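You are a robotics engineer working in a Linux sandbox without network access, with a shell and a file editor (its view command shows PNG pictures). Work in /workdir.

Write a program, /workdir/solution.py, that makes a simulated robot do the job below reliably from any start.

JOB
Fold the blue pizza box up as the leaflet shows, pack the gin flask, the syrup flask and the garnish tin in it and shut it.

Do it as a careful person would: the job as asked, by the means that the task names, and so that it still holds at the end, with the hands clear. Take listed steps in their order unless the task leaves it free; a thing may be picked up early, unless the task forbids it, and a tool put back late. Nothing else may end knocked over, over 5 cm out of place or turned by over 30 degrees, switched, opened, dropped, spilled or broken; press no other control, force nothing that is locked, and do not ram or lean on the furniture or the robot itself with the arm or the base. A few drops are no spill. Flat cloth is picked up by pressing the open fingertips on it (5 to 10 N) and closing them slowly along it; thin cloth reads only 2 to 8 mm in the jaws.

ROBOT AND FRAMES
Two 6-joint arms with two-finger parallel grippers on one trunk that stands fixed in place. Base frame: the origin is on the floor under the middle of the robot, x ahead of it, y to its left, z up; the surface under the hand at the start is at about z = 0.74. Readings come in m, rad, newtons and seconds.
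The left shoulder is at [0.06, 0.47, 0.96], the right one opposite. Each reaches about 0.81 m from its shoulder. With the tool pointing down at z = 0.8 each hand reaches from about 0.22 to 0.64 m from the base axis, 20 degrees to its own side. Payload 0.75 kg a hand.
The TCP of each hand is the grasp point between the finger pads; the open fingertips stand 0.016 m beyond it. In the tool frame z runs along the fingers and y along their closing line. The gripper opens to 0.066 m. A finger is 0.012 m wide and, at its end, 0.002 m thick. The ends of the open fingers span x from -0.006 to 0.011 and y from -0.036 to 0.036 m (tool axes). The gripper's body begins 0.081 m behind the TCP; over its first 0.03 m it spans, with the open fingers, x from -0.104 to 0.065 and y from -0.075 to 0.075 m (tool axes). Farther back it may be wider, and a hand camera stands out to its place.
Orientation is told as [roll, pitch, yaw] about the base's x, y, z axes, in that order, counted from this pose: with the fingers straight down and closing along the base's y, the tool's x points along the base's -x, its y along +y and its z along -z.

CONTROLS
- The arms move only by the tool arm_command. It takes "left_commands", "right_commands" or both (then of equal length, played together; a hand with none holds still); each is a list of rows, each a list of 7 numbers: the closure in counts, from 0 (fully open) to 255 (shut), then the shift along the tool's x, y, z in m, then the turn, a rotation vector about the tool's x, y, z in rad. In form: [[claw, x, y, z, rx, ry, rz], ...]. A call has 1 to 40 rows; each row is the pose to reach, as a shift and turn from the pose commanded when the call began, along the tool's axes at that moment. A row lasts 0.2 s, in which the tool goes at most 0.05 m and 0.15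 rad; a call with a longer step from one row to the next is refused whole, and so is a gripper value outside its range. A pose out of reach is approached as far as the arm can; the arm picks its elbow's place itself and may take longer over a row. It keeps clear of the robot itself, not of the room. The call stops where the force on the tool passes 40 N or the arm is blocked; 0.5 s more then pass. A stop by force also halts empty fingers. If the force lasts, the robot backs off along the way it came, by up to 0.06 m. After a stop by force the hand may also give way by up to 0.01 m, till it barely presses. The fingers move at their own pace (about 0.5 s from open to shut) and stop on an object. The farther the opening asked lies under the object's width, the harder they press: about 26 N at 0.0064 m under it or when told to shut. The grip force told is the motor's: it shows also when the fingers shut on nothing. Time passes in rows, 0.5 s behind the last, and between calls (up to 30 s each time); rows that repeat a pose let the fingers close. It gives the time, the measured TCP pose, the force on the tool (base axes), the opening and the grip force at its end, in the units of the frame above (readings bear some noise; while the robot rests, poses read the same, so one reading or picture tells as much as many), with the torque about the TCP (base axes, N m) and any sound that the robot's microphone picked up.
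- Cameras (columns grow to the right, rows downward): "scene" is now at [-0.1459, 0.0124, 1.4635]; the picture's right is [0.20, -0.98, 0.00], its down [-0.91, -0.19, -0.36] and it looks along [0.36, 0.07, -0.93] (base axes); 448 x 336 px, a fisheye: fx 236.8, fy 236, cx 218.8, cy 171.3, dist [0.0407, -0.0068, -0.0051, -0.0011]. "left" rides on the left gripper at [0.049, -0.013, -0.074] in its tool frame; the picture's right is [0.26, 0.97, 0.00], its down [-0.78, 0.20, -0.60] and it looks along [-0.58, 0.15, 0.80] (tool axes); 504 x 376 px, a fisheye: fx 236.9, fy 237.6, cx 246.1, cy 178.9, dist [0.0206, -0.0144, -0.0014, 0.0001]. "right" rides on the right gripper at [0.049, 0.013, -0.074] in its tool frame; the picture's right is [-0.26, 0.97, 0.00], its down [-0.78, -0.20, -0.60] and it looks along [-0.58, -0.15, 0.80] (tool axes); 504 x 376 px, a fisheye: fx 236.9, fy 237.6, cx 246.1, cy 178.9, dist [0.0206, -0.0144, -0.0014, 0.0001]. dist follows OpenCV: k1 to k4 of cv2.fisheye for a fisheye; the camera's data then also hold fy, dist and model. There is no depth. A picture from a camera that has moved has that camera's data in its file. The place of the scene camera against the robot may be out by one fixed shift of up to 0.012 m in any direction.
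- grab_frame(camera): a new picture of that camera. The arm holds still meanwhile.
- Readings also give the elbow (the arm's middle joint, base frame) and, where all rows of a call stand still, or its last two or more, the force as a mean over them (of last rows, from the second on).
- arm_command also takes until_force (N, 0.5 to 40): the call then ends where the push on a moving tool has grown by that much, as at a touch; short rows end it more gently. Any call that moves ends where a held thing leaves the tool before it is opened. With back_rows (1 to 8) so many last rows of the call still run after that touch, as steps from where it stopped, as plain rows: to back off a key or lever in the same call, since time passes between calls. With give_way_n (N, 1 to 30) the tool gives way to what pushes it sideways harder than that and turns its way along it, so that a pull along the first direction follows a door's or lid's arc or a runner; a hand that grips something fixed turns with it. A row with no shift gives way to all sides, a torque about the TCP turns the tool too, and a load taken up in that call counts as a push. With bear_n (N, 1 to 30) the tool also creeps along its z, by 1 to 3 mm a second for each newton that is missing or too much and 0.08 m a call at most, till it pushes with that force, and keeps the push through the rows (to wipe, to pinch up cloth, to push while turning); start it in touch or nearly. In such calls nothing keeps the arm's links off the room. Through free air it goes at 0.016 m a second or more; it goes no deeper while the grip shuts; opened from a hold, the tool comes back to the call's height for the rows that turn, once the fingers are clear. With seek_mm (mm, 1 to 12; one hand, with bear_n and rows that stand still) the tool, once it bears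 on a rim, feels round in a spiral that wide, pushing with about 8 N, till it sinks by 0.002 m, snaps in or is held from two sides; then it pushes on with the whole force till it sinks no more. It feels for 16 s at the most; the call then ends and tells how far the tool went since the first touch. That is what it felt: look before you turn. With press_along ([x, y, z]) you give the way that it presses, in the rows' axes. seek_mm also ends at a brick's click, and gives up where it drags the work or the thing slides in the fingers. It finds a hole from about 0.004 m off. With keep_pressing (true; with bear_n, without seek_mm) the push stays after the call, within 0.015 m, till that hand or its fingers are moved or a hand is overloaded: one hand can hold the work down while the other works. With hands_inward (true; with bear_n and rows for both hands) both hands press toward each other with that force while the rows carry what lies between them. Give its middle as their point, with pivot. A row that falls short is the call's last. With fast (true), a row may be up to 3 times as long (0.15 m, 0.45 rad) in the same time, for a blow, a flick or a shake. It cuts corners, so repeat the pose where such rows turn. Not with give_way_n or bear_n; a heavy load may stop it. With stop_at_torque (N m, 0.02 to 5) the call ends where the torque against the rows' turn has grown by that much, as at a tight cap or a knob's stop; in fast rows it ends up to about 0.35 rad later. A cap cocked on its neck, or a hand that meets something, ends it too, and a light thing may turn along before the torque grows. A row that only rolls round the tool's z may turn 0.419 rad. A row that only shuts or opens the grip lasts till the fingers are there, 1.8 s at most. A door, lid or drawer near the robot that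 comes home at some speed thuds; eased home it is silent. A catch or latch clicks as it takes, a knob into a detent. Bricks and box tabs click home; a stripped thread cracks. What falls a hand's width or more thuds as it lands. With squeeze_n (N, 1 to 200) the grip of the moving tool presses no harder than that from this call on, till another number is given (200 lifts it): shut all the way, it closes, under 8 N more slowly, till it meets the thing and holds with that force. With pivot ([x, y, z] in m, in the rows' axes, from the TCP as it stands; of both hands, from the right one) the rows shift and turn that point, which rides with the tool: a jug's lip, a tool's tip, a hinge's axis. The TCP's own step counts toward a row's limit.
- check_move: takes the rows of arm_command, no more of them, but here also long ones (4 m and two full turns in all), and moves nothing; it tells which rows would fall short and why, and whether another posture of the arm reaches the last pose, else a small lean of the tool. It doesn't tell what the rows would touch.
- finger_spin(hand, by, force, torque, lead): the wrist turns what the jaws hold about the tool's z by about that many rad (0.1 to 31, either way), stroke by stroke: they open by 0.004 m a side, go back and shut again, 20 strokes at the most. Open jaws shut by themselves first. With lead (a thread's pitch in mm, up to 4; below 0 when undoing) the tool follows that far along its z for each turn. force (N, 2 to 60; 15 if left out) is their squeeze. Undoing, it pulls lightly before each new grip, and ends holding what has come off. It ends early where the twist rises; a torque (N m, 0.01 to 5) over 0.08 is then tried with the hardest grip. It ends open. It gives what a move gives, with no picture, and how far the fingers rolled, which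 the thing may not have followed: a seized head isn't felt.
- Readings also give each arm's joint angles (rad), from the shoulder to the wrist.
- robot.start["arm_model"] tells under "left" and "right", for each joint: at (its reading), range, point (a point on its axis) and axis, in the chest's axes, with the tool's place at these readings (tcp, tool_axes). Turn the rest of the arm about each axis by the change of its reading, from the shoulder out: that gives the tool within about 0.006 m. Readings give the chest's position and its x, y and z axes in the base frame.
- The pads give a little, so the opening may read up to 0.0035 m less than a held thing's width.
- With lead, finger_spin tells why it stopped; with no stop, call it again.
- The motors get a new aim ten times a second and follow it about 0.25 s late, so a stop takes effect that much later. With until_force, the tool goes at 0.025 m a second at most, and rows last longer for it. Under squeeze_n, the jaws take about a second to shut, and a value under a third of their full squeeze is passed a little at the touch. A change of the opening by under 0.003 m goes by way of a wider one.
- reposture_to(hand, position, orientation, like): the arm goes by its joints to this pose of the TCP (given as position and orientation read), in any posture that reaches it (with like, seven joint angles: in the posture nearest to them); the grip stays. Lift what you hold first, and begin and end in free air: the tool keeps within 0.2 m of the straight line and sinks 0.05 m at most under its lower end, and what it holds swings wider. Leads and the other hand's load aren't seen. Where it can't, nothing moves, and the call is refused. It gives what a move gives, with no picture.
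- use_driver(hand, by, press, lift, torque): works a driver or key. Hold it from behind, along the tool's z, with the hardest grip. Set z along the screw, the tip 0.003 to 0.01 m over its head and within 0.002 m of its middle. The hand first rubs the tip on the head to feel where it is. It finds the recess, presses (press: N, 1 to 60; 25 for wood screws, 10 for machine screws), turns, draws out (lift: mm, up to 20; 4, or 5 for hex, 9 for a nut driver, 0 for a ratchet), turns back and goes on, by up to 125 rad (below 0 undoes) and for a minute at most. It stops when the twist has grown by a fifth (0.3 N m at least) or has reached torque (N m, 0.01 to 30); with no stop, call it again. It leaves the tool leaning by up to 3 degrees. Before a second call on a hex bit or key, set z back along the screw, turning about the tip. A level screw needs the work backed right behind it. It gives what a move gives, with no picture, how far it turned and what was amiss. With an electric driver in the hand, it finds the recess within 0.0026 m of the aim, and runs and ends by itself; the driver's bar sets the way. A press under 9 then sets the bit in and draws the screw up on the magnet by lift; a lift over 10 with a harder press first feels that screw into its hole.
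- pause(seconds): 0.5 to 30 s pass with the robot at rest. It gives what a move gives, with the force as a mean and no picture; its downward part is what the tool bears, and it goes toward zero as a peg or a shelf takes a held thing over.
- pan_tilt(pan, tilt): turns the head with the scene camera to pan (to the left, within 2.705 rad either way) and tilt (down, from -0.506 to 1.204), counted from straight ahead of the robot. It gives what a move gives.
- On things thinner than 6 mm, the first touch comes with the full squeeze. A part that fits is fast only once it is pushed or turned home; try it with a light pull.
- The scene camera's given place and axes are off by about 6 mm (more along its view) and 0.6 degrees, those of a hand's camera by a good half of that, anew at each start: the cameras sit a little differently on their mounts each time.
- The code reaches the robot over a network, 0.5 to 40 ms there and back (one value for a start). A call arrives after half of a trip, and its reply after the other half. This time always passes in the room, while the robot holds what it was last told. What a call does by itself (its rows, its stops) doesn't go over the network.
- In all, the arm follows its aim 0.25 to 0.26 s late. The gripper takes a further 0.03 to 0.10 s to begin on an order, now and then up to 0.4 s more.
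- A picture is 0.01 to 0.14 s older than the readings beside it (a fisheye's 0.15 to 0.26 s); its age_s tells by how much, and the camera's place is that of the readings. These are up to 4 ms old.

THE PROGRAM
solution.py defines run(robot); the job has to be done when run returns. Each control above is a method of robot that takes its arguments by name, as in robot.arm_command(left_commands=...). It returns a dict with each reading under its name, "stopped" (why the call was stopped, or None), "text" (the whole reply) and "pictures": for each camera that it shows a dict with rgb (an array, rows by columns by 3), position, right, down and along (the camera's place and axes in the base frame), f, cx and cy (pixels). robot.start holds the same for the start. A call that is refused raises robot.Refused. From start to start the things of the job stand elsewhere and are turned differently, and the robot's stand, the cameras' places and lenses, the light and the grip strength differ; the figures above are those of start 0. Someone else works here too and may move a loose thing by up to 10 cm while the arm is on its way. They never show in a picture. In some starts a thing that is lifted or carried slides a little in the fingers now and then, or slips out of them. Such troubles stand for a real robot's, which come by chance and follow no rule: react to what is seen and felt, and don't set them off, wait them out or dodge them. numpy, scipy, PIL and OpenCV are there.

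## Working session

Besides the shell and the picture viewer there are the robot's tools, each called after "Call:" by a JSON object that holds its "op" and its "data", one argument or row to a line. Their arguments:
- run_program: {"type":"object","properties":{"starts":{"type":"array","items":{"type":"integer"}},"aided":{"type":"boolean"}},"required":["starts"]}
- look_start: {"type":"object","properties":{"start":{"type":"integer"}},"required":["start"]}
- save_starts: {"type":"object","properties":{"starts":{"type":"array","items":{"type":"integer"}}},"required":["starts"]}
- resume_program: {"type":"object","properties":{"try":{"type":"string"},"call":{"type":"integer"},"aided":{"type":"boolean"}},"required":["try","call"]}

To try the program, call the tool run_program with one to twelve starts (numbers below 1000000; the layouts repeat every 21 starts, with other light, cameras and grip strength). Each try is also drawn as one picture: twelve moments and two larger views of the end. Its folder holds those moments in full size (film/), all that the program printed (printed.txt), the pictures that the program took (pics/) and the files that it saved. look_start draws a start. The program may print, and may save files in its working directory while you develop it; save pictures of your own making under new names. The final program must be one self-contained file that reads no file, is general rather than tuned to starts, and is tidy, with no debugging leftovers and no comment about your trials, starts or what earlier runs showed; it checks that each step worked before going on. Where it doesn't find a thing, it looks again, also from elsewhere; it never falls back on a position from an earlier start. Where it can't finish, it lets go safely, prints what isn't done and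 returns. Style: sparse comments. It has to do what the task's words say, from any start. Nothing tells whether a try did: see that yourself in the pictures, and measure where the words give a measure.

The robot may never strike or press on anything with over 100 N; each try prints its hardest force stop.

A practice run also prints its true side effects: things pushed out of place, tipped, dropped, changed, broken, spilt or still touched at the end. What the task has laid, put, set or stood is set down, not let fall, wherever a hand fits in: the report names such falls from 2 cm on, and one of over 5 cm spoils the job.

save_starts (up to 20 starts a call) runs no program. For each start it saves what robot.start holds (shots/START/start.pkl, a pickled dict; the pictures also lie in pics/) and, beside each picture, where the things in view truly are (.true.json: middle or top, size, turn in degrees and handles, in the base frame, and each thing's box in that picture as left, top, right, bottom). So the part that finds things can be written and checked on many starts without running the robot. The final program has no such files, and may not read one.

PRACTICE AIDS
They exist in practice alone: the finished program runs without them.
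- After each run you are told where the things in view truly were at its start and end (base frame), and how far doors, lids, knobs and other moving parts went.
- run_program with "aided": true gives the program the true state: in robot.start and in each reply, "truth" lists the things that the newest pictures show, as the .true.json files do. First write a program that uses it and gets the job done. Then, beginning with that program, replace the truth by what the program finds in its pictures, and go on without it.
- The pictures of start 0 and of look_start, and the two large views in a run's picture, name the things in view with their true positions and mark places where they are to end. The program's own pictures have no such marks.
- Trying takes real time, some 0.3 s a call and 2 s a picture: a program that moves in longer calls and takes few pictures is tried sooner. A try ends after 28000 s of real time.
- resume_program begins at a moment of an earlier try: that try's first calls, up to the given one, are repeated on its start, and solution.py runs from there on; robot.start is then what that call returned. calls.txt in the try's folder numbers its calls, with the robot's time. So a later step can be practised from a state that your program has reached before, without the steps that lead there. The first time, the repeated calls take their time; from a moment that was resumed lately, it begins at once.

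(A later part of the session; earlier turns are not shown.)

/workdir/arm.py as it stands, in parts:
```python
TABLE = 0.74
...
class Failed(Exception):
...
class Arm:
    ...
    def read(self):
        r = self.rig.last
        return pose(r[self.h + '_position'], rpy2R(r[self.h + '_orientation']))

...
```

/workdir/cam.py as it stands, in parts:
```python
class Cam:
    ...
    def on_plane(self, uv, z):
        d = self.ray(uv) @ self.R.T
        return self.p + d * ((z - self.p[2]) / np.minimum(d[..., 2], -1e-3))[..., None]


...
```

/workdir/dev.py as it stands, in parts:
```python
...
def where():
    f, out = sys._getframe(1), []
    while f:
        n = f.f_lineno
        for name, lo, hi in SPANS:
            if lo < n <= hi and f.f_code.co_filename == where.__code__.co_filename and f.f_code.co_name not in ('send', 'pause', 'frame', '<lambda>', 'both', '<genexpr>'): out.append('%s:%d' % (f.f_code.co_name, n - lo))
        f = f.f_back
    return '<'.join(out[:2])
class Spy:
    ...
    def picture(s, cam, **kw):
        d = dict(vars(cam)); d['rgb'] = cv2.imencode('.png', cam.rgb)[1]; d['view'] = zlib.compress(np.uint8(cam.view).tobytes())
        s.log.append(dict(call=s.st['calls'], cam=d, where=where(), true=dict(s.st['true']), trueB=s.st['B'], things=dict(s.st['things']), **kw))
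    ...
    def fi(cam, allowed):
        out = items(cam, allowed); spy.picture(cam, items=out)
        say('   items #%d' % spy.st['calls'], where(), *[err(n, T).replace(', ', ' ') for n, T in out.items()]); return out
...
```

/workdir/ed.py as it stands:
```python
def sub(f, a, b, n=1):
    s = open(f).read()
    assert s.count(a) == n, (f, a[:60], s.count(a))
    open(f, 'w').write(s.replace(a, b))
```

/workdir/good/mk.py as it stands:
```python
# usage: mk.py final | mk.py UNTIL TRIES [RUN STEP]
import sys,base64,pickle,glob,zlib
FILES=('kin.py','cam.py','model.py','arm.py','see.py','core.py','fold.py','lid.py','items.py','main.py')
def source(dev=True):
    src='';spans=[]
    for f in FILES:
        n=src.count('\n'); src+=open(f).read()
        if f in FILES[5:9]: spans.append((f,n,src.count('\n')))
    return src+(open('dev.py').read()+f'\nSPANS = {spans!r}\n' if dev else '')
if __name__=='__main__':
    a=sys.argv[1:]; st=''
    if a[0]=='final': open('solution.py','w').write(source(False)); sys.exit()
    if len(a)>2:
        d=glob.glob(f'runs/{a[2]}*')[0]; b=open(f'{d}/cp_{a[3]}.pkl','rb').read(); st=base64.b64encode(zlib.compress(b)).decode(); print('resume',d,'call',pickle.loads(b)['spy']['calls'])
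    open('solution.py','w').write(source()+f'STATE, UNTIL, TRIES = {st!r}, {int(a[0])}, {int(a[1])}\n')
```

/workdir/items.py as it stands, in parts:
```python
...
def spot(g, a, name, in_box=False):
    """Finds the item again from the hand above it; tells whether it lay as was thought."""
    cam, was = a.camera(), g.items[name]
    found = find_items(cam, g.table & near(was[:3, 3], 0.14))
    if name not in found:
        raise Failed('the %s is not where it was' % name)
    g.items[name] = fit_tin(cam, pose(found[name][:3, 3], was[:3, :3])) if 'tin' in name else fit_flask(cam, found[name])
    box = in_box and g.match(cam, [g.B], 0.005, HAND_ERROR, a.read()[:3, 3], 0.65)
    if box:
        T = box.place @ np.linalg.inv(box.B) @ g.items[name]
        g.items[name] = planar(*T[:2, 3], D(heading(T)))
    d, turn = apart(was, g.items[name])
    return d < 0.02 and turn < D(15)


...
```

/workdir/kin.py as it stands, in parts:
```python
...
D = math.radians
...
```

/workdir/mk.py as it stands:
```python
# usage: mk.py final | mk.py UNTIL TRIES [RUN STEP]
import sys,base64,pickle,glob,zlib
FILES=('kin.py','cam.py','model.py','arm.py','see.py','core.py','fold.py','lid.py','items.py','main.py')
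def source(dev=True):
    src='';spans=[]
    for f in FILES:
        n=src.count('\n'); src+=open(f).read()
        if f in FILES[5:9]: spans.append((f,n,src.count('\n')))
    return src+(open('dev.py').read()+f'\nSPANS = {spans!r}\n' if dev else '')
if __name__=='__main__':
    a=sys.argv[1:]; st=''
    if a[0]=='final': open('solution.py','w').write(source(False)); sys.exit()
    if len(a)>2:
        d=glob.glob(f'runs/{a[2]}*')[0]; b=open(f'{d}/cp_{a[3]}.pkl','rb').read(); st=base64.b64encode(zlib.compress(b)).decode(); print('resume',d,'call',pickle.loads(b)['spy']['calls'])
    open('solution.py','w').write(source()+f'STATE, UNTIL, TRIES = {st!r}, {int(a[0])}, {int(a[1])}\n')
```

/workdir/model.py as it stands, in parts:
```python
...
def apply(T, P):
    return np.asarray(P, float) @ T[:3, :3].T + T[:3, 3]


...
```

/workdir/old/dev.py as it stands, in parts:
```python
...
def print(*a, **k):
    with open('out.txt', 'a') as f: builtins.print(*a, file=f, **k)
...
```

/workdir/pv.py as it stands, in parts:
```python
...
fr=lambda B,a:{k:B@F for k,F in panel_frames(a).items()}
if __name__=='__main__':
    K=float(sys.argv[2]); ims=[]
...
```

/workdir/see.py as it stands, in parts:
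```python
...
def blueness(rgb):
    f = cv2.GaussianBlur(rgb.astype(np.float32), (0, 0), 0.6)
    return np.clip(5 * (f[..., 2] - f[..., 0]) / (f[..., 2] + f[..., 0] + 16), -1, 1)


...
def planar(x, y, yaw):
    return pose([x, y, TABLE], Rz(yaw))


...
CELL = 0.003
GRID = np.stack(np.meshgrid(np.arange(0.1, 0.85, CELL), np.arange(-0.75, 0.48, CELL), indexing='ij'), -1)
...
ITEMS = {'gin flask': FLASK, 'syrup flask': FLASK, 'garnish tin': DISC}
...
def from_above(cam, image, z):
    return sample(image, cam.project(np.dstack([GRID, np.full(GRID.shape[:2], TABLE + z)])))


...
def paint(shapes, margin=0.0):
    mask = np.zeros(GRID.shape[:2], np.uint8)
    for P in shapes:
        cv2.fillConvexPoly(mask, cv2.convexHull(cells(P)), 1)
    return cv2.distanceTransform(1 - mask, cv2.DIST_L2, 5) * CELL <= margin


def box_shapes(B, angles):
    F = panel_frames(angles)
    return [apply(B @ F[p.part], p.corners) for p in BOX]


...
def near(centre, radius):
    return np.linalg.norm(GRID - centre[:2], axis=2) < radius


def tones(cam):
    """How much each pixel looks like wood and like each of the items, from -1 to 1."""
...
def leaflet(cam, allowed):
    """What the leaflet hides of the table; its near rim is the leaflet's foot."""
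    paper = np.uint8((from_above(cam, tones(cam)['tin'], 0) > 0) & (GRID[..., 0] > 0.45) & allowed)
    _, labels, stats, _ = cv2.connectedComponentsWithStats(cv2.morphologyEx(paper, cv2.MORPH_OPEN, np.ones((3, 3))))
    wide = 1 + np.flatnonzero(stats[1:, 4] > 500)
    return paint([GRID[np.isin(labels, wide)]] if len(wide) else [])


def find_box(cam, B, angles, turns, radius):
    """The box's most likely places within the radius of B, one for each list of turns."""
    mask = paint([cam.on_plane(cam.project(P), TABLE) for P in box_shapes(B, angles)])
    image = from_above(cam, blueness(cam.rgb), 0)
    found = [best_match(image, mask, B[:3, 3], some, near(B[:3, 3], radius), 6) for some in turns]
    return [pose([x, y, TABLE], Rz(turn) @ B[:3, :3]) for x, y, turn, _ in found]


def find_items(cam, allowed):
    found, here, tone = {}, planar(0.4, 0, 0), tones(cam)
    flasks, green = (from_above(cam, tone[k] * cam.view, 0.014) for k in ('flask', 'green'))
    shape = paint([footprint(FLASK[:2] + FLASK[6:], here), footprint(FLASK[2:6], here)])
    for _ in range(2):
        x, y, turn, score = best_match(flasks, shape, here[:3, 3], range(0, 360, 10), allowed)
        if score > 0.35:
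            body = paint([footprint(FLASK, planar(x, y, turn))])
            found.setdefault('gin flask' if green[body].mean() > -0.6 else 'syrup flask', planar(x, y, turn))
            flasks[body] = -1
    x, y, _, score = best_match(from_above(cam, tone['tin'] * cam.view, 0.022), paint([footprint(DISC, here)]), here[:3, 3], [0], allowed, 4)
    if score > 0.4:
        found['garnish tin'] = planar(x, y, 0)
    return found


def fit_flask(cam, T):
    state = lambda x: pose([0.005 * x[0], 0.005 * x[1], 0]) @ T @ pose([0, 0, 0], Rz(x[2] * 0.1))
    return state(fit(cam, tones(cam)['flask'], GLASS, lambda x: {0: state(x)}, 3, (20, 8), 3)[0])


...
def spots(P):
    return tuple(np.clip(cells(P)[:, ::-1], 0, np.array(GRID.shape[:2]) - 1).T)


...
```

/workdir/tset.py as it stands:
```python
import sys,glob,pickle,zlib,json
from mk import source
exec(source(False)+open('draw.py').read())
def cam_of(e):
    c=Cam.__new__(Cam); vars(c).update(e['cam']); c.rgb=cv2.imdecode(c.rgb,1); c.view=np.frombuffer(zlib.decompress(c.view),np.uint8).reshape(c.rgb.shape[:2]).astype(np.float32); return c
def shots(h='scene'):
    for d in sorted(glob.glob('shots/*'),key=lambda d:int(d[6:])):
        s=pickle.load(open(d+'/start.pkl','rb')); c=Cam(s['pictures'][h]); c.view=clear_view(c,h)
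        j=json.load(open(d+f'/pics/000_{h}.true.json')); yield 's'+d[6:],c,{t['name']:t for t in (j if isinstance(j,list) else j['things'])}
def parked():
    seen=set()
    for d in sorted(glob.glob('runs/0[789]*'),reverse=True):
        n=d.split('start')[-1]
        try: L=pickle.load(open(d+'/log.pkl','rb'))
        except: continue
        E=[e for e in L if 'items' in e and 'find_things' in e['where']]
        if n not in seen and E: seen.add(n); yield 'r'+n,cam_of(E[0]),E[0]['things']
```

View /workdir/v/a.png

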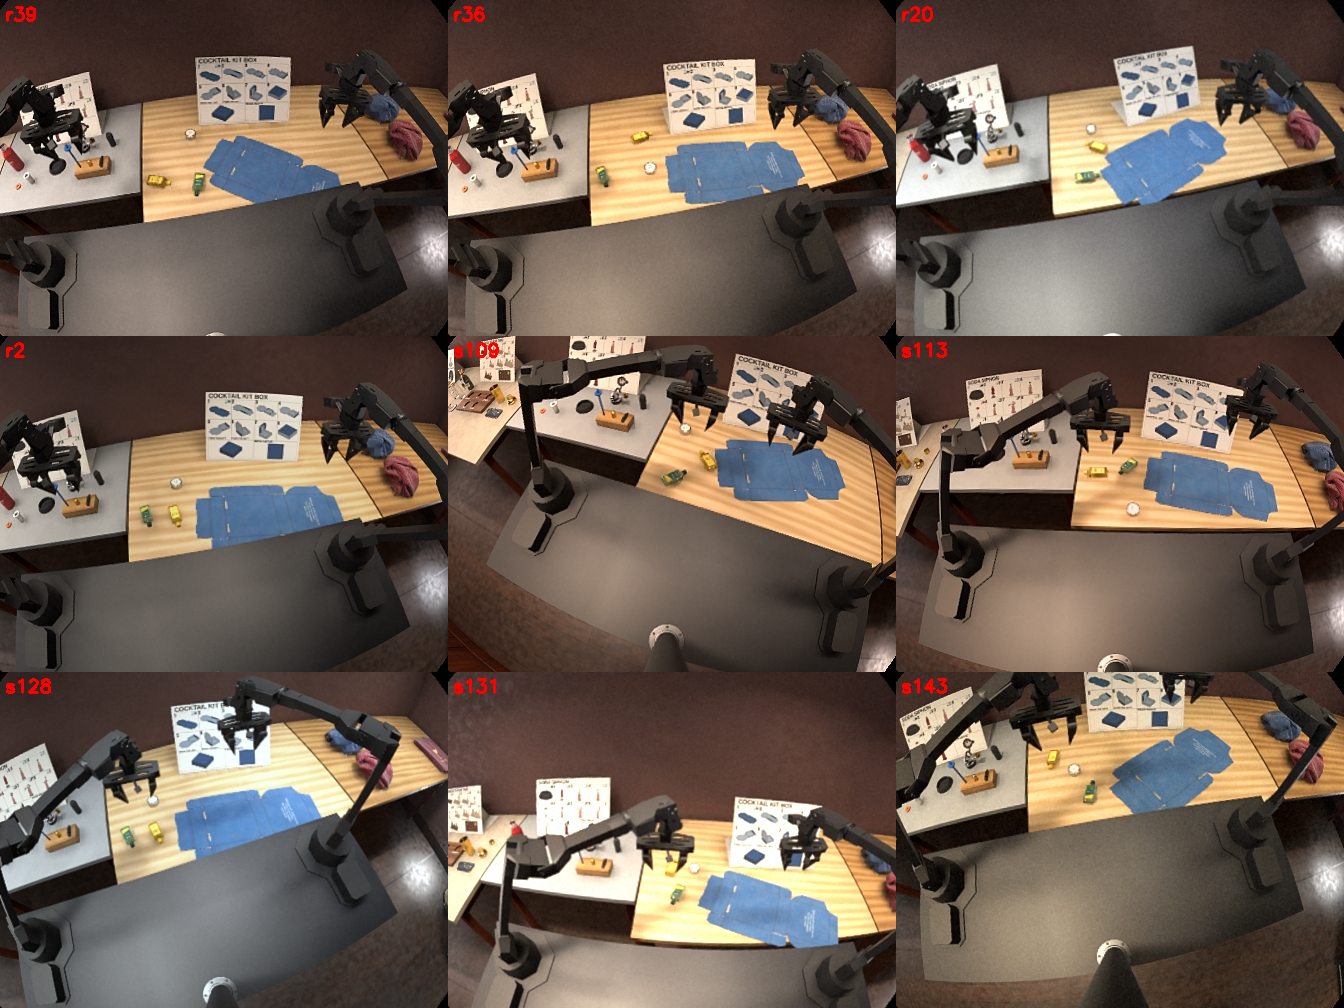

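```bash
cd /workdir && python3 - <<'E'
from tset import *
for n,c,T in itertools.chain(itertools.islice(parked(),1),itertools.islice(shots(),1)):
    for k,t in T.items(): print(n,k,{a:b for a,b in t.items() if a in('centre','top','size','turn','yaw','box')})
E
cat dev.py | head -120; grep -n "tones\|find_items\|table_top\|leaflet(" *.py | grep -v solution
```

```text
r39 blue pizza box {'centre': [0.359, -0.283, 0.741], 'size': [0.183, 0.193, 0.003], 'yaw': 143.0}
r39 gin flask {'centre': [0.335, -0.041, 0.751], 'size': [0.04, 0.093, 0.022], 'yaw': 72.0}
r39 inside {'top': [0.358, -0.285, 0.743], 'size': [0.156, 0.156], 'yaw': 143.0}
r39 syrup flask {'centre': [0.375, 0.103, 0.751], 'size': [0.04, 0.093, 0.022], 'yaw': 160.0}
r39 garnish tin {'centre': [0.591, -0.045, 0.752], 'size': [0.048, 0.048, 0.024], 'yaw': -87.0}
r39 left side {'centre': [0.452, -0.355, 0.741]}
r39 left front ear {'centre': [0.526, -0.258, 0.741]}
r39 left back ear {'centre': [0.377, -0.451, 0.741]}
r39 leaflet {'centre': [0.721, -0.311, 0.873], 'size': [0.42, 0.193, 0.265], 'yaw': -97.0}
r39 front wall {'centre': [0.433, -0.186, 0.741]}
r39 back wall {'centre': [0.284, -0.38, 0.741]}
r39 right front ear {'centre': [0.34, -0.115, 0.741]}
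r39 wall top {'centre': [0.451, -0.164, 0.741]}
r39 inner wall {'centre': [0.468, -0.141, 0.741]}
r39 right side {'centre': [0.266, -0.212, 0.741]}
r39 left lid wing {'centre': [0.296, -0.541, 0.741]}
r39 riser tube {'centre': [0.49, 0.43, 0.831], 'size': [0.03, 0.03, 0.171], 'yaw': -90.0}
r39 lid {'centre': [0.213, -0.473, 0.741]}
r39 right lid wing {'centre': [0.126, -0.411, 0.741]}
r39 right back ear {'centre': [0.192, -0.309, 0.741]}
r39 lid flap {'centre': [0.145, -0.563, 0.741]}
r39 siphon spout {'centre': [0.492, 0.33, 0.778], 'size': [0.017, 0.034, 0.055], 'yaw': -90.0}
s0 blue pizza box {'centre': [0.417, -0.132, 0.741], 'size': [0.183, 0.193, 0.003], 'yaw': 143.0, 'box': [249, 80, 318, 139]}
s0 gin flask {'centre': [0.437, 0.146, 0.751], 'size': [0.04, 0.093, 0.022], 'yaw': 98.0, 'box': [206, 78, 218, 100]}
s0 blue pizza box inside {'top': [0.416, -0.133, 0.743], 'size': [0.156, 0.156], 'yaw': 143.0}
s0 syrup flask {'centre': [0.529, 0.156, 0.751], 'size': [0.04, 0.093, 0.022], 'yaw': -178.0, 'box': [202, 66, 226, 77]}
s0 garnish tin {'centre': [0.31, 0.158, 0.752], 'size': [0.048, 0.048, 0.024], 'yaw': 1.0, 'box': [194, 108, 208, 123]}
s0 blue pizza box back wall {'centre': [0.344, -0.23, 0.741], 'box': [287, 111, 328, 149]}
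s0 blue pizza box right side {'centre': [0.324, -0.062, 0.741], 'box': [240, 104, 287, 147]}
s0 blue pizza box left side {'centre': [0.511, -0.202, 0.741], 'box': [280, 76, 323, 112]}
s0 blue pizza box front wall {'centre': [0.491, -0.034, 0.741], 'box': [238, 73, 281, 105]}
s0 blue pizza box right back ear {'centre': [0.251, -0.159, 0.741], 'box': [278, 138, 298, 154]}
s0 blue pizza box left back ear {'centre': [0.438, -0.3, 0.741], 'box': [316, 105, 333, 120]}
s0 blue pizza box wall top {'centre': [0.508, -0.011, 0.741], 'box': [238, 72, 271, 96]}
s0 blue pizza box right front ear {'centre': [0.397, 0.036, 0.741], 'box': [231, 95, 249, 111]}
s0 blue pizza box left front ear {'centre': [0.584, -0.104, 0.741], 'box': [271, 69, 287, 82]}
s0 blue pizza box inner wall {'centre': [0.525, 0.012, 0.741], 'box': [230, 67, 270, 95]}
s0 blue pizza box lid {'centre': [0.274, -0.323, 0.741], 'box': [299, 119, 361, 167]}


# ---------------- development harness
import pickle, base64, builtins, sys, traceback, time, zlib
np.set_printoptions(suppress=True, linewidth=220, precision=1)
NAMES = {'left side': ('side', 1), 'right side': ('side', -1), 'front wall': 'front', 'wall top': 'top', 'inner wall': 'inner', 'back wall': 'back', 'lid': 'lid', 'lid flap': 'flap',
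         'left lid wing': ('wing', 1), 'right lid wing': ('wing', -1), 'left front ear': ('ear', 1, 1), 'left back ear': ('ear', 1, -1), 'right front ear': ('ear', -1, 1), 'right back ear': ('ear', -1, -1)}
def short(k): return k if isinstance(k, str) else k[0][0] + ''.join('+' if s > 0 else '-' for s in k[1:])
def say(*a):
    with open('out.txt', 'a') as f: builtins.print(*a, file=f)
def where():
    f, out = sys._getframe(1), []
    while f:
        n = f.f_lineno
        for name, lo, hi in SPANS:
            if lo < n <= hi and f.f_code.co_filename == where.__code__.co_filename and f.f_code.co_name not in ('send', 'pause', 'frame', '<lambda>', 'both', '<genexpr>'): out.append('%s:%d' % (f.f_code.co_name, n - lo))
        f = f.f_back
    return '<'.join(out[:2])
class Spy:
    def __init__(s, robot):
        s.robot, s.start, s.Refused = robot, robot.start, robot.Refused
        s.st = dict(calls=0, true={}, told={}, B=None, tb=None, things={}, start=None); s.log = []; s.g = None
    def note(s, r, kind, kw):
        st = s.st
        for t in r.get('truth', []):
            n = t['name'].replace('blue pizza box ', ''); st['things'][n] = t
            if 'now' in t and n in NAMES: st['true'][NAMES[n]] = t['now']
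            if n == 'blue pizza box': st['B'] = planar(*t['centre'][:2], D(t['yaw'] - 180)); st['tb'] = (round(t['centre'][0] * 1000), round(t['centre'][1] * 1000), round(t['yaw'] % 360 - 180), t['tilt'])
        now = {k: round(v, 1 if abs(v) < 4 else None) for k, v in st['true'].items()}
        ch = ['%s=%s' % (short(k), v) for k, v in now.items() if abs(v - st['told'].get(k, 0)) > (0.9 if abs(v) < 4 else 1.5)]
        st['told'].update({k: v for k, v in now.items() if '%s=%s' % (short(k), v) in ch})
        pos = {'box': st['tb'], **{n[:3]: (*[round(c * 1000) for c in t['centre'][:2]], round(t['yaw']), t['tilt'], round(t['centre'][2] * 1000 - 740)) for n, t in st['things'].items() if n in ITEMS}}
        for n, v in pos.items():
            if v and (n not in st['told'] or np.abs(np.subtract(v, st['told'][n])).max() > 2): ch.append('%s=%s' % (n, ','.join(map(str, v)))); st['told'][n] = v
        x = ''
        for h in SIDE:
            if h + '_commands' in kw and st['B'] is not None and s.g:
                T = pose(r[h + '_position'], rpy2R(r[h + '_orientation']))
                x += ' %s%s o%.0f f%.1f' % (h[0], np.round(apply(np.linalg.inv(st['B']) @ T, getattr(s.g, h).spot) * 1000).astype(int).tolist(), r[h + '_opening'] * 1000, r[h + '_grasp_force'])
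                F = np.array(r[h + '_contact_force']); x += ' F%s' % np.round(F).astype(int).tolist() if np.linalg.norm(F) > 27 else ''
        extra = [l[:160] for l in r.get('text', '').split('\n') if l and not l.startswith(('t:', 'left_', 'right_', 'left joints', 'right joints', 'chest', 'head', 'stops so far'))] if kind in ('arm_command', 'pause') else []
        if kind == 'arm_command' or ch or extra: say('#%d %s%s' % (st['calls'], where(), x.replace(', ', ' ')), *ch, *['!' + e for e in extra])
    def __getattr__(s, kind):
        def call(**kw):
            r = getattr(s.robot, kind)(**kw); s.st['calls'] += 1; s.note(r, kind, kw)
            return {k: v for k, v in r.items() if k != 'truth'}
        return call
    def picture(s, cam, **kw):
        d = dict(vars(cam)); d['rgb'] = cv2.imencode('.png', cam.rgb)[1]; d['view'] = zlib.compress(np.uint8(cam.view).tobytes())
        s.log.append(dict(call=s.st['calls'], cam=d, where=where(), true=dict(s.st['true']), trueB=s.st['B'], things=dict(s.st['things']), **kw))
def spy_on(spy):
    match, items = Job.match, find_items
    def m(g, cam, places, slack, error, about, share, **kw):
        args = dict(places=places, slack=slack, error=error, about=about, kw=kw, angles=dict(g.angles), doubt=dict(g.doubt), options=list(g.options)); before = dict(g.angles)
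        b = match(g, cam, places, slack, error, about, share, **kw); st = spy.st
        spy.picture(cam, args=args, fit=b and (b.B, b.angles))
        x = 'NO MATCH'
        if b:
            x = '%d/%d odd%.0f' % (b.found, b.shown, b.odd)
            if st['B'] is not None:
                X = apply(np.linalg.inv(b.B), about); e = lambda B: np.round((apply(B, X) - apply(st['B'], X)) * 1000).astype(int).tolist()
                x += ' local%s world%s %.0f' % (e(b.B), np.round((b.place - st['B'])[:2, 3] * 1000).astype(int).tolist(), (heading(b.place) - heading(st['B']) + 180) % 360 - 180)
            x += ' ' + ' '.join('%s:%.0f(%s)' % (short(k), g.angles[k], '%.0f' % st['true'][k] if k in st['true'] else '?') for k in g.doubt if k in args['options'][0] or abs(g.angles[k] - st['true'].get(k, g.angles[k])) > 5) + (' UNSURE' if g.options[0] else '')
        say('   see #%d %s %s' % (st['calls'], where(), x.replace(', ', ' ')))
        return b
    def err(n, T):
        t = spy.st['things'].get(n)
        return '%s%s' % (n[:3], [round(v) for v in ((*(T[:2, 3] - t['centre'][:2]) * 1000, ((heading(T) - t['yaw'] + 180) % 360 - 180) * ('tin' not in n)) if t else (*T[:2, 3] * 1000, heading(T)))])
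    def fi(cam, allowed):
        out = items(cam, allowed); spy.picture(cam, items=out)
        say('   items #%d' % spy.st['calls'], where(), *[err(n, T).replace(', ', ' ') for n, T in out.items()]); return out
    def f1(fit1):
        def f(cam, T):
            out = fit1(cam, T); found = spy.log[-1]['items']; name = min(found, key=lambda n: apart(found[n], out)[0])
            spy.log[-1]['item'] = (name, out); say('   item', err(name, out).replace(', ', ' '), 'z%.0f' % (out[2, 3] * 1000 - 740)); return out
        return f
    Job.match = m; globals().update(find_items=fi, fit_tin=f1(fit_tin), fit_flask=f1(fit_flask))
    Failed.__init__ = lambda e, *a: (Exception.__init__(e, *a), say('   FAILED', where(), *a) if 'out of view' not in a[0] else 0)[0]
def run(robot):
    spy = Spy(robot); spy_on(spy); g = Job(spy); spy.g = g; first = 0
    if STATE:
        st = pickle.loads(zlib.decompress(base64.b64decode(STATE))); first = st.pop('step'); spy.st = st.pop('spy')
        for h in SIDE: vars(getattr(g, h)).update(st.pop(h))
        vars(g).update(st)
    else: spy.note(robot.start, 'start', {})
    try:
        for k, (what, done, step) in list(enumerate(STEPS))[first:]:
            st = {n: v for n, v in vars(g).items() if n not in ('robot', 'last', 'left', 'right')}
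            st.update({h: {n: v for n, v in vars(getattr(g, h)).items() if n != 'rig'} for h in SIDE}, step=k, spy=spy.st)
            pickle.dump(st, open('cp_%d.pkl' % k, 'wb')); say('-- %d %s: call %d t %.0f' % (k, what, spy.st['calls'], g.last['t']))
            if k == UNTIL: break
            def counted(g, n=[0]):
                n[0] += 1
                if n[0] > TRIES: raise KeyboardInterrupt
                step(g)
            trouble = attempt(g, done, counted)
            if trouble: say('GAVE UP', what, trouble); break
        else: say('-- DONE t %.0f' % g.last['t'])
    except KeyboardInterrupt: say('GAVE UP', what, 'tries')
    except Exception: say('CRASH', traceback.format_exc())
    finally:
        spy.grab_frame(camera='scene'); say('END', ' '.join('%s=%.0f' % (short(k), v) for k, v in spy.st['true'].items()))
        pickle.dump(spy.log, open('log.pkl', 'wb'))
core.py:110:            self.items = {**find_items(self.scene(view), self.table), **self.items}
core.py:115:            self.items = {**find_items(self.left.camera(), self.table), **self.items}
core.py:132:    top = table_top(cam)
core.py:133:    depth = CELL * leaflet(cam, top & ~paint(box_shapes(g.B, {}), 0.02)).cumsum(0)
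dev.py:52:    match, items = Job.match, find_items
dev.py:77:    Job.match = m; globals().update(find_items=fi, fit_tin=f1(fit_tin), fit_flask=f1(fit_flask))
items.py:39:    found = find_items(cam, g.table & near(was[:3, 3], 0.14))
see.py:193:def tones(cam):
see.py:210:def table_top(cam):
see.py:211:    wood = cv2.morphologyEx(np.uint8(from_above(cam, tones(cam)['wood'], 0) > 0), cv2.MORPH_OPEN, np.ones((3, 3)))
see.py:216:def leaflet(cam, allowed):
see.py:218:    paper = np.uint8((from_above(cam, tones(cam)['tin'], 0) > 0) & (GRID[..., 0] > 0.45) & allowed)
see.py:232:def find_items(cam, allowed):
see.py:233:    found, here, tone = {}, planar(0.4, 0, 0), tones(cam)
see.py:250:    return state(fit(cam, tones(cam)['flask'], GLASS, lambda x: {0: state(x)}, 3, (20, 8), 3)[0])
t.py:7:        tp=table_top(c); lf=leaflet(c,tp); tables[n]=tp&(lf.cumsum(0)==0)
t.py:12:    try: F=find_items(c,tables[n])
```

```bash
cd /workdir && cp see.py old/see_082.py && python3 - <<'E'
s=open('see.py').read()
a=s.index('def tones(cam)'); b=s.index('def find_box(')
s=s[:a]+'''def tones(cam, table):
    """How much each pixel looks like wood and like each item, from -1 to 1, going by the colour seen on the table."""
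    rgb = cv2.GaussianBlur(cam.rgb.astype(np.float32), (0, 0), 0.6)
    f = np.log(rgb + 8)
    u, v, top = f[..., 1] - f[..., 0], f[..., 2] - f[..., 1], f.max(2)
    pixels = np.indices(u.shape)[::-1].reshape(2, -1).T
    warm = table[spots(cam.on_plane(pixels, TABLE))].reshape(u.shape) & (cam.view > 0)
    warm &= (u + v < -0.2) & (top > 4.5) & (np.abs(u - v / 1.9) < 0.15) & (rgb[..., 1] < 250)
    if warm.sum() < 150:
        raise Failed('the table is out of view')
    lime, grey, light = (w - np.median(w[warm]) for w in (u - v / 1.9, v, top))
    glare = np.minimum(rgb[..., 1] - 245, 235 - rgb[..., 2]) / 5
    fold = lambda *parts: np.clip(np.min(parts, 0), -1, 1).astype(np.float32)
    flask = fold((lime - 0.17) / 0.12, (-0.05 - v) / 0.1, (top - 3.3) / 0.3, -glare)
    pale = fold((grey - 0.15) / 0.07, (0.22 - u - v) / 0.1, (0.15 - lime) / 0.08, (top - 4.0) / 0.3, -glare)
    wood = np.maximum(fold((0.14 - grey) / 0.05, (0.13 - np.abs(lime)) / 0.05, (light + 0.8) / 0.2), fold(glare))
    return {'wood': wood, 'flask': flask, 'green': fold((u - 0.03) / 0.08, flask), 'pale': np.where(top > 4.3, pale, pale * 0.2)}


def opened(mask, size):
    return cv2.morphologyEx(np.uint8(mask), cv2.MORPH_OPEN, np.ones((size, size)))


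def table_top(cam, blank):
    """The table round the blank, and what the leaflet hides of it; that shadow's near rim is the leaflet's foot."""
    ahead = GRID[..., 0] > 0.2
    tone = tones(cam, paint(blank, 0.06) & ahead)
    _, labels, stats, _ = cv2.connectedComponentsWithStats(opened((from_above(cam, tone['wood'], 0) > 0) & ahead, 3))
    top = paint([GRID[np.isin(labels, 1 + np.flatnonzero(stats[1:, 4] > 0.2 * stats[1:, 4].max()))]])
    paper = (from_above(cam, np.maximum(tone['pale'], blueness(cam.rgb) - 0.3), 0) > 0) & (GRID[..., 0] > 0.45) & top.any(0) & ~paint(blank, 0.02)
    return top, opened(1 - opened(~paper, 5), 23)


'''+s[b:]
s=s.replace('''def find_items(cam, allowed):
    found, here, tone = {}, planar(0.4, 0, 0), tones(cam)
''','''def find_items(cam, table, within=True):
    found, here, tone = {}, planar(0.4, 0, 0), tones(cam, table)
    allowed = table & within
''').replace("tone['tin']","tone['pale']").replace("def fit_flask(cam, T)","def fit_flask(cam, table, T)").replace("tones(cam)['flask']","tones(cam, table)['flask']")
open('see.py','w').write(s)
E
cat > t2.py <<'E'
from tset import *
EDGE=[.282,.384,.234,.381,.276,.18,.231,.324,.177,.279,.336,.177,.339,.282,.279,.171,.225,.228,.177,.324,.12]
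def blank(T):
    t=T['blue pizza box']; return box_shapes(planar(*t['centre'][:2],D(t['yaw']-180)),{})
def tables():
  for n,c,T in itertools.chain(parked(),shots()):
    if 'blue pizza box' not in T: print(n,'no box'); continue
    try: top,lf=table_top(c,blank(T))
    except Failed: print(n,'fail'); continue
    yield n,c,T,top,lf
if __name__=='__main__':
  ims=[]
  for n,c,T,top,lf in tables():
    e=GRID[top][:,1].max()-EDGE[int(n[1:])%21]; x0=GRID[top][:,0].min()
    L=T.get('leaflet'); msg=''
    if L:
        P=apply(np.linalg.inv(planar(*L['centre'][:2],D(L['yaw']+90))),np.c_[GRID[lf>0],np.zeros(int(lf.sum()))])
        msg='leaf n%d x%.3f y%.2f %.2f'%(len(P),P[:,0].min(),P[:,1].min(),P[:,1].max()) if len(P) else 'NOLEAF'
    if n[0]=='r' or abs(e)>.015 or not L or not len(P) or not -.125<P[:,0].min()<-.07: print(n,'edge%+.3f near%.2f'%(e,x0),msg)
    if n in sys.argv[1:]:
        im=from_above(c,c.rgb,0)[...,::-1].copy()
        for m,col in (top,(0,255,0)),(lf,(0,0,255)): cv2.drawContours(im,cv2.findContours(np.uint8(m),1,2)[0],-1,col,1)
        im=np.ascontiguousarray(im[::-1,::-1]); cv2.putText(im,n,(5,20),0,0.6,(0,0,255),2); ims.append(im)
  if ims:
    while len(ims)%3: ims.append(0*ims[0])
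    cv2.imwrite('v/a.png',np.vstack([np.hstack(ims[i:i+3]) for i in range(0,len(ims),3)]))
E
python3 t2.py r36 s109 s143 s131 s128 s113 r20 r39 r2 r11 r3 r1
```

```text
r39 edge+0.000 near0.20 leaf n11098 x-0.085 y-0.28 0.21
r36 edge+0.009 near0.20 
r32 edge+0.003 near0.29 
r20 edge+0.003 near0.24 
r35 edge+0.003 near0.20 leaf n15490 x-0.094 y-0.28 0.25
r29 edge+0.003 near0.24 
r10 edge+0.000 near0.20 
r19 edge+0.000 near0.24 
r16 edge+0.000 near0.24 
r13 edge+0.000 near0.20 
r9 edge-0.006 near0.20 
r7 edge-0.003 near0.20 
r6 edge+0.003 near0.20 
r2 edge-0.003 near0.20 
r4 edge-0.003 near0.20 
r5 edge-0.009 near0.24 
r1 edge+0.006 near0.23 
r15 edge-0.003 near0.20 
r11 edge+0.003 near0.29 
r8 edge+0.006 near0.23 
r18 edge-0.003 near0.20 leaf n11267 x-0.087 y-0.29 0.21
r14 edge+0.000 near0.20 leaf n15185 x-0.093 y-0.27 0.25
r3 edge-0.006 near0.20 leaf n16077 x-0.093 y-0.31 0.22
r17 edge-0.003 near0.20 leaf n10406 x-0.089 y-0.27 0.22
r12 edge-0.006 near0.20 
r0 edge+0.000 near0.24 
s0 edge+0.018 near0.26 
s1 edge+0.027 near0.24 
s2 edge+0.006 near0.20 
s4 edge-0.003 near0.20 
s5 edge-0.009 near0.24 
s6 edge+0.012 near0.21 
s7 edge-0.003 near0.22 
s8 edge+0.000 near0.25 
s9 edge-0.003 near0.20 
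s10 edge+0.006 near0.23 
s11 edge-0.009 near0.29 
s12 edge+0.000 near0.24 
s13 edge+0.000 near0.23 
s14 edge+0.000 near0.21 
s15 edge-0.003 near0.20 
s16 edge-0.009 near0.23 
s18 edge+0.000 near0.21 leaf n8662 x-0.070 y-0.22 0.50
s19 edge-0.006 near0.24 
s20 edge+0.012 near0.24 
s100 edge+0.009 near0.25 
s101 edge+0.003 near0.21 
s102 edge+0.012 near0.21 
s103 edge+0.009 near0.25 
s104 edge+0.012 near0.24 
s105 edge+0.006 near0.25 
s106 edge-0.006 near0.24 
s108 edge-0.012 near0.22 
s109 edge+0.003 near0.21 
s110 edge-0.006 near0.24 
s111 edge-0.012 near0.21 
s112 edge+0.009 near0.21 
s113 edge+0.003 near0.24 
s114 edge+0.006 near0.22 
s115 edge-0.009 near0.21 
s116 edge+0.003 near0.29 
s117 edge-0.003 near0.21 
s118 edge+0.012 near0.21 
s119 edge-0.003 near0.23 
s121 edge+0.006 near0.24 
s122 edge+0.006 near0.20 
s124 edge+0.000 near0.24 
s125 edge+0.006 near0.24 
s126 edge+0.000 near0.24 
s127 edge-0.006 near0.24 
s128 edge-0.015 near0.20 
s129 edge-0.003 near0.23 
s130 edge-0.009 near0.21 
s131 edge-0.012 near0.24 
s132 edge+0.003 near0.21 
s133 edge+0.006 near0.22 
s134 edge-0.009 near0.26 leaf n5674 x-0.065 y-0.18 0.21
s135 edge-0.015 near0.20 
s136 edge-0.006 near0.22 
s137 edge+0.000 near0.30 
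s138 edge-0.006 near0.20 
s139 edge-0.003 near0.21 
s142 edge+0.021 near0.24 leaf n8603 x-0.089 y-0.20 0.23
s143 edge+0.003 near0.21 
s144 edge-0.003 near0.21 
s145 edge+0.006 near0.25 
s146 edge+0.009 near0.24 
s147 edge+0.012 near0.24 
s148 edge-0.003 near0.25 
s150 edge-0.009 near0.23 
s151 edge+0.012 near0.23 
s153 edge-0.006 near0.22 
s154 edge+0.015 near0.22 
s155 edge-0.015 near0.24 
s156 edge-0.012 near0.20 
s157 edge-0.003 near0.23 
s158 edge-0.006 near0.28 
s159 edge+0.003 near0.20 
```

View /workdir/v/a.png

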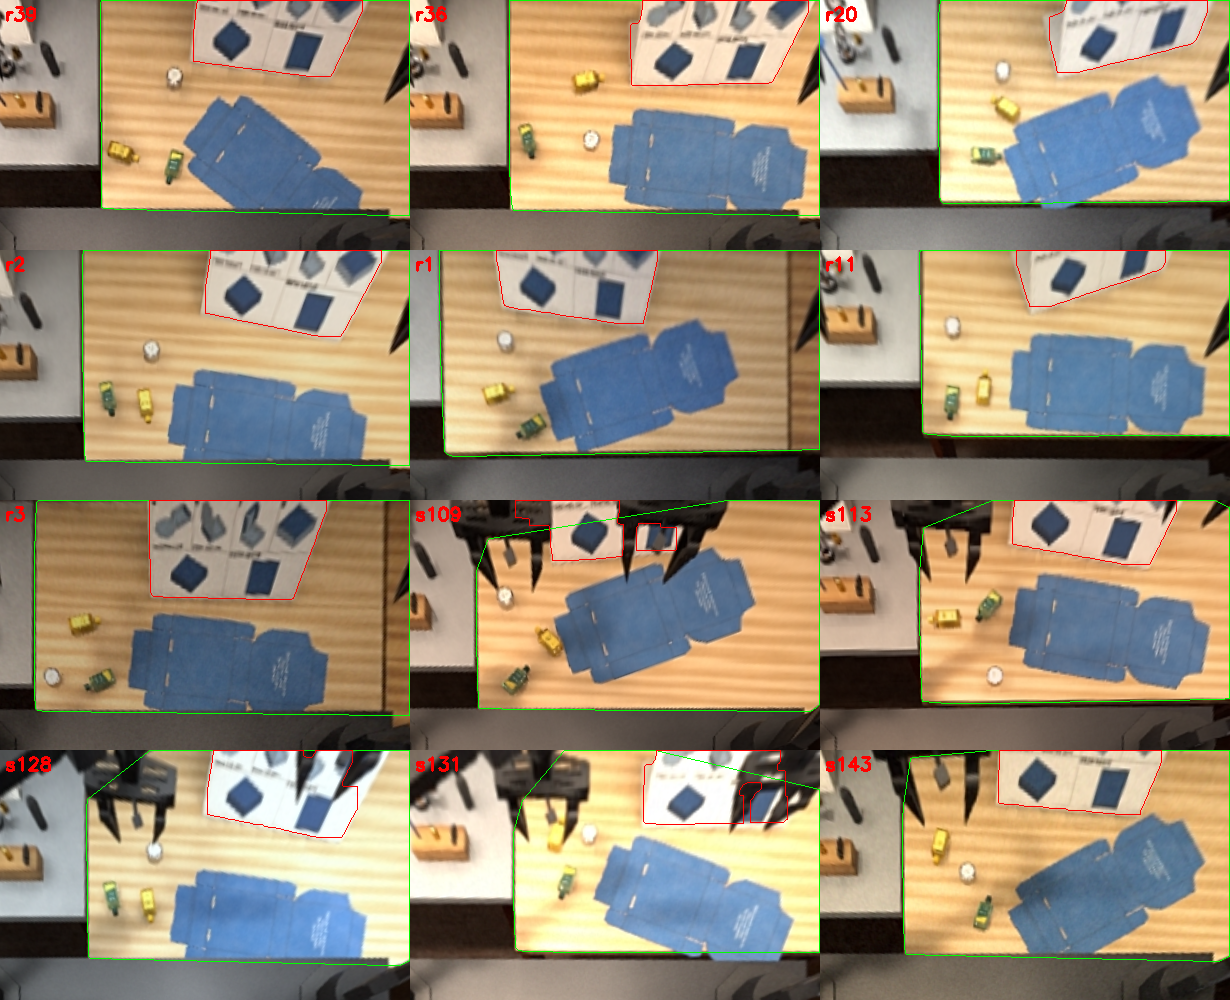

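```bash
cd /workdir && python3 - <<'E'
from ed import sub
sub('see.py',"blueness(cam.rgb) - 0.3), 0)","blueness(cam.rgb) - 0.5), 0)")
sub('see.py',"return top, opened(1 - opened(~paper, 5), 23)","return top, opened(1 - opened(~paper, 5), 23) > 0")
sub('core.py','''    top = table_top(cam)
    depth = CELL * leaflet(cam, top & ~paint(box_shapes(g.B, {}), 0.02)).cumsum(0)
''','''    top, leaflet = table_top(cam, box_shapes(g.B, {}))
    depth = CELL * leaflet.cumsum(0)
''')
sub('items.py',"find_items(cam, g.table & near(was[:3, 3], 0.14))","find_items(cam, g.table, near(was[:3, 3], 0.14))")
sub('items.py',"fit_flask(cam, found[name])","fit_flask(cam, g.table, found[name])")
sub('dev.py',"""    def fi(cam, allowed):
        out = items(cam, allowed); spy.picture(cam, items=out)""","""    def fi(cam, *a):
        out = items(cam, *a); spy.picture(cam, items=out)""")
sub('dev.py',"""        def f(cam, T):
            out = fit1(cam, T);""","""        def f(cam, *a):
            out = fit1(cam, *a);""")
E
cat > t.py <<'E'
from t2 import *
import collections
TB={n:top&(lf.cumsum(0)==0) for n,c,T,top,lf in tables()}
def scores(c,table):
    S=[]; bm=best_match
    def spy(*a,**k):
        r=bm(*a,**k); S.append(r); return r
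    find_items.__globals__['best_match']=spy
    try: return find_items(c,table),S
    finally: find_items.__globals__['best_match']=bm
for h in sys.argv[1:]:
  cnt=collections.Counter(); ok=collections.defaultdict(list)
  for n,c,T in itertools.chain(parked() if h=='scene' else [],shots(h)):
    if n not in TB: continue
    try: F,S=scores(c,TB[n])
    except Failed: print(h,n,'no table'); continue
    x={k:(1000*np.linalg.norm(F[k][:2,3]-T[k]['centre'][:2]) if k in F else -1) for k in ITEMS if k in T}
    bad=[k[:3]+':%.0f'%v+('' if 'box' not in T[k] else str(T[k]['box'])) for k,v in x.items() if not 0<=v<45]+['false '+k for k in F if k not in T and n[0]=='s']; cnt['n']+=len(x); cnt['bad']+=len(bad)
    if bad: print(h,n,*bad,np.round([s[3] for s in S],2))
    else:
        if len(x)==3: ok['flask'].append(S[1][3]); ok['tin'].append(S[2][3])
  print(h,cnt,{k:np.percentile(v,[0,5,25,50]).round(2) for k,v in ok.items()})
E
python3 t.py scene left right
```

```text
scene s11 gar:557[78, 144, 91, 155] [0.65 0.64 0.47]
scene s12 syr:-1[142, 65, 155, 84] [0.61 0.32 0.8 ]
scene s103 syr:-1[92, 246, 117, 264] [0.61 0.25 0.62]
scene s116 syr:-1[249, 92, 264, 115] [0.59 0.3  0.75]
scene s131 syr:-1[218, 186, 230, 205] [0.42 0.22 0.59]
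scene s136 syr:-1[114, 201, 132, 225] [0.65 0.35 0.76]
scene s138 syr:-1 [0.64 0.15 0.65]
scene s142 gar:310[121, 109, 135, 122] [0.69 0.68 0.41]
scene s149 syr:-1[204, 161, 216, 185] [0.59 0.33 0.65]
scene Counter({'n': 321, 'bad': 9}) {'flask': array([0.35, 0.41, 0.55, 0.62]), 'tin': array([0.49, 0.56, 0.66, 0.72])}
left s3 gin:-1[169, -31, 240, 5] [0.83 0.25 0.76]
left s5 gar:-1[142, 174, 172, 205] [0.76 0.59 0.4 ]
left s6 syr:-1 [0.56 0.24 0.88]
left s7 gin:-1[109, -69, 193, 4] syr:-1[184, -36, 241, 31] [0.33 0.33 0.86]
left s9 syr:-1[157, 120, 208, 153] [0.76 0.4  0.83]
left s14 syr:-1[207, -34, 280, 39] [0.77 0.35 0.63]
left s20 syr:-1 gar:-1[133, 190, 151, 214] [0.74 0.25 0.26]
left s103 gar:-1[145, 166, 173, 195] [0.57 0.5  0.36]
left s104 syr:-1[166, 138, 192, 170] [0.62 0.23 0.52]
left s106 syr:-1[242, 109, 300, 136] [0.62 0.32 0.8 ]
left s108 gin:-1[82, -84, 175, -34] gar:-1[215, -74, 263, -36] [0.8  0.24 0.39]
left s110 gar:-1[146, 179, 172, 210] [0.78 0.76 0.39]
left s111 syr:-1 [0.74 0.24 0.86]
left s112 gin:-1[120, -53, 201, 22] [0.54 0.25 0.75]
left s113 gin:-1[172, 130, 194, 165] [0.74 0.25 0.82]
left s119 syr:-1[192, -37, 262, 40] [0.77 0.34 0.7 ]
left s120 syr:47[155, 161, 205, 183] [0.74 0.58 0.79]
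left s124 gar:-1[158, 171, 170, 193] [0.78 0.64 0.35]
left s131 gar:-1[133, 164, 163, 194] [0.76 0.64 0.31]
left s132 syr:-1[136, 161, 168, 208] [0.74 0.25 0.77]
left s138 syr:48[203, 203, 228, 237] [0.74 0.7  0.86]
left s141 syr:47[158, 162, 198, 184] [0.77 0.58 0.74]
left s144 gar:-1[134, 174, 164, 204] [0.79 0.65 0.34]
left s145 gar:-1[146, 179, 168, 206] [0.81 0.4  0.39]
left s146 no table
left s148 gin:-1[164, -27, 255, 22] [0.8  0.3  0.71]
left s150 gin:-1[161, -29, 248, 16] [0.59 0.25 0.71]
left s153 syr:-1[139, 159, 169, 205] [0.76 0.25 0.67]
left s155 gin:-1[154, 127, 191, 169] [0.72 0.29 0.63]
left s156 syr:-1[154, 117, 207, 149] [0.7  0.37 0.83]
left Counter({'n': 240, 'bad': 32}) {'flask': array([0.37, 0.39, 0.54, 0.69]), 'tin': array([0.45, 0.53, 0.67, 0.74])}
right s0 syr:-1[414, 101, 466, 144] gar:464[406, -45, 474, 25] [0.63 0.3  0.47]
right s1 gar:382 [0.63 0.46 0.43]
right s2 gin:-1[451, 34, 497, 112] gar:-1 [0.62 0.34 0.39]
right s3 gar:493[456, -2, 492, 46] [0.58 0.49 0.46]
right s4 gar:-1[412, 123, 435, 141] [0.63 0.49 0.4 ]
right s5 syr:-1[426, 124, 450, 145] gar:319 [0.61 0.25 0.46]
right s6 syr:-1[390, 122, 416, 135] [0.48 0.25 0.7 ]
right s7 gar:371[389, 104, 416, 124] [0.78 0.62 0.45]
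right s8 gar:536[353, -46, 413, 7] [0.55 0.46 0.41]
right s9 gin:-1[415, 96, 439, 114] syr:-1 [0.3 0.3 0.8]
right s10 gar:477[419, 111, 448, 131] [0.6  0.44 0.43]
right s11 gar:325 [0.64 0.51 0.46]
right s12 syr:-1 gar:351[392, 110, 423, 131] [0.55 0.25 0.43]
right s13 gin:-1[373, 116, 397, 129] [0.62 0.25 0.82]
right s14 gar:407[445, 35, 484, 81] [0.75 0.54 0.42]
right s15 gin:-1[465, 51, 503, 120] syr:-1 [0.25 0.25 0.82]
right s16 gin:-1[323, -20, 397, 34] syr:-1[403, -3, 457, 75] gar:339 [0.31 0.31 0.43]
right s17 gin:-1[423, -48, 484, 26] syr:-1[472, 48, 509, 113] gar:-1[459, 20, 499, 71] [0.25 0.25 0.39]
right s18 gin:-1[362, -53, 441, 36] syr:-1[438, -10, 492, 47] gar:-1[404, 129, 428, 144] [0.24 0.24 0.35]
right s19 gar:172 [0.73 0.62 0.44]
right s20 gin:-1[426, 7, 489, 69] gar:327 [0.57 0.28 0.46]
right s100 gar:340 [0.62 0.58 0.4 ]
right s102 syr:-1[420, 3, 467, 46] gar:-1[387, 116, 411, 137] [0.43 0.28 0.4 ]
right s103 gar:180 [0.76 0.54 0.46]
right s104 gar:324[385, 126, 398, 132] [0.71 0.66 0.46]
right s105 gar:507[425, -27, 483, 37] [0.64 0.51 0.42]
right s106 gar:385 [0.51 0.5  0.42]
right s107 gin:-1 syr:-1[452, -12, 494, 54] [0.25 0.25 0.65]
right s108 gar:491[444, -13, 491, 45] [0.57 0.48 0.46]
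right s109 gar:241[413, 125, 435, 141] [0.74 0.61 0.44]
right s110 syr:-1[438, 131, 462, 150] gar:319 [0.58 0.28 0.44]
right s111 syr:-1 [0.74 0.25 0.79]
right s112 gar:367 [0.77 0.64 0.43]
right s113 gar:-1[375, -33, 423, 12] [0.65 0.42 0.34]
right s114 syr:-1[367, 113, 400, 125] [0.44 0.25 0.76]
right s115 gar:274[420, 116, 450, 150] [0.6  0.42 0.43]
right s116 gin:-1[448, -8, 499, 69] gar:608[461, 119, 483, 145] [0.41 0.25 0.4 ]
right s117 syr:-1 gar:-1[386, 107, 416, 133] [0.66 0.25 0.37]
right s118 syr:-1 gar:485[467, 15, 496, 60] [0.56 0.25 0.42]
right s120 gin:-1[457, 25, 505, 105] syr:-1[412, 148, 426, 157] [0.25 0.25 0.88]
right s121 gar:-1 [0.74 0.56 0.39]
right s122 gin:-1[385, -49, 457, 28] [0.53 0.25 0.74]
right s123 gin:-1[362, -73, 440, 4] syr:-1[430, -36, 479, 14] [0.25 0.25 0.55]
right s124 gar:605 [0.73 0.57 0.45]
right s125 gar:237[398, 130, 422, 147] [0.73 0.4  0.44]
right s126 syr:-1 [0.62 0.25 0.7 ]
right s127 gin:-1[353, -68, 465, 34] syr:-1[421, 6, 493, 86] gar:379[433, 118, 460, 137] [0.32 0.32 0.42]
right s128 gin:-1[450, 19, 494, 89] gar:300[415, 106, 441, 125] [0.62 0.25 0.44]
right s129 syr:-1[392, 103, 435, 142] [0.62 0.26 0.56]
right s130 gar:304[422, 122, 437, 129] [0.74 0.65 0.43]
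right s131 syr:-1[456, 122, 467, 130] gar:319 [0.46 0.25 0.45]
right s132 syr:-1 [0.75 0.25 0.63]
right s134 syr:-1[443, 16, 502, 84] gar:532[359, -74, 425, -26] [0.66 0.25 0.42]
right s137 gin:-1[439, 28, 490, 106] gar:323 [0.53 0.35 0.43]
right s138 gin:-1[438, 13, 494, 76] syr:-1 [0.25 0.25 0.73]
right s139 gin:254 syr:-1[426, 10, 477, 68] [0.35 0.25 0.8 ]
right s140 gar:411[432, 34, 469, 76] [0.76 0.6  0.43]
right s141 gin:-1[494, 59, 500, 71] syr:-1[430, 112, 464, 138] [0.33 0.33 0.58]
right s142 gin:-1[327, -34, 402, 21] syr:-1[404, -16, 462, 64] gar:-1[426, 126, 447, 138] [0.25 0.25 0.35]
right s143 gin:-1[372, -39, 439, 35] [0.44 0.26 0.67]
right s144 syr:-1[446, 10, 498, 65] gar:408 [0.49 0.25 0.4 ]
right s145 gar:460 [0.73 0.55 0.43]
right s146 syr:-1 gar:321 [0.78 0.25 0.45]
right s147 syr:-1[422, 137, 444, 147] [0.58 0.25 0.69]
right s148 gar:376 [0.7  0.66 0.42]
right s149 gin:-1 syr:-1[470, 11, 494, 52] gar:501[466, 87, 496, 125] [0.25 0.25 0.42]
right s150 gar:487[443, -18, 489, 40] [0.64 0.38 0.47]
right s151 gar:237[428, 135, 447, 146] [0.65 0.49 0.43]
right s152 gar:316[394, 107, 424, 134] [0.48 0.45 0.46]
right s153 syr:-1[343, 179, 363, 216] gar:291[428, 123, 450, 134] [0.65 0.25 0.42]
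right s154 gar:372[402, 104, 425, 117] [0.78 0.65 0.44]
right s155 gin:-1[379, 104, 409, 129] [0.7  0.25 0.71]
right s156 gar:442[433, 15, 476, 66] [0.57 0.52 0.43]
right s158 gin:-1[438, -6, 495, 74] gar:395 [0.55 0.25 0.44]
right s159 gin:-1[434, 13, 489, 73] syr:-1 [0.27 0.27 0.77]
right Counter({'n': 243, 'bad': 114}) {'flask': array([0.36, 0.37, 0.43, 0.5 ]), 'tin': array([0.5 , 0.5 , 0.53, 0.55])}
```

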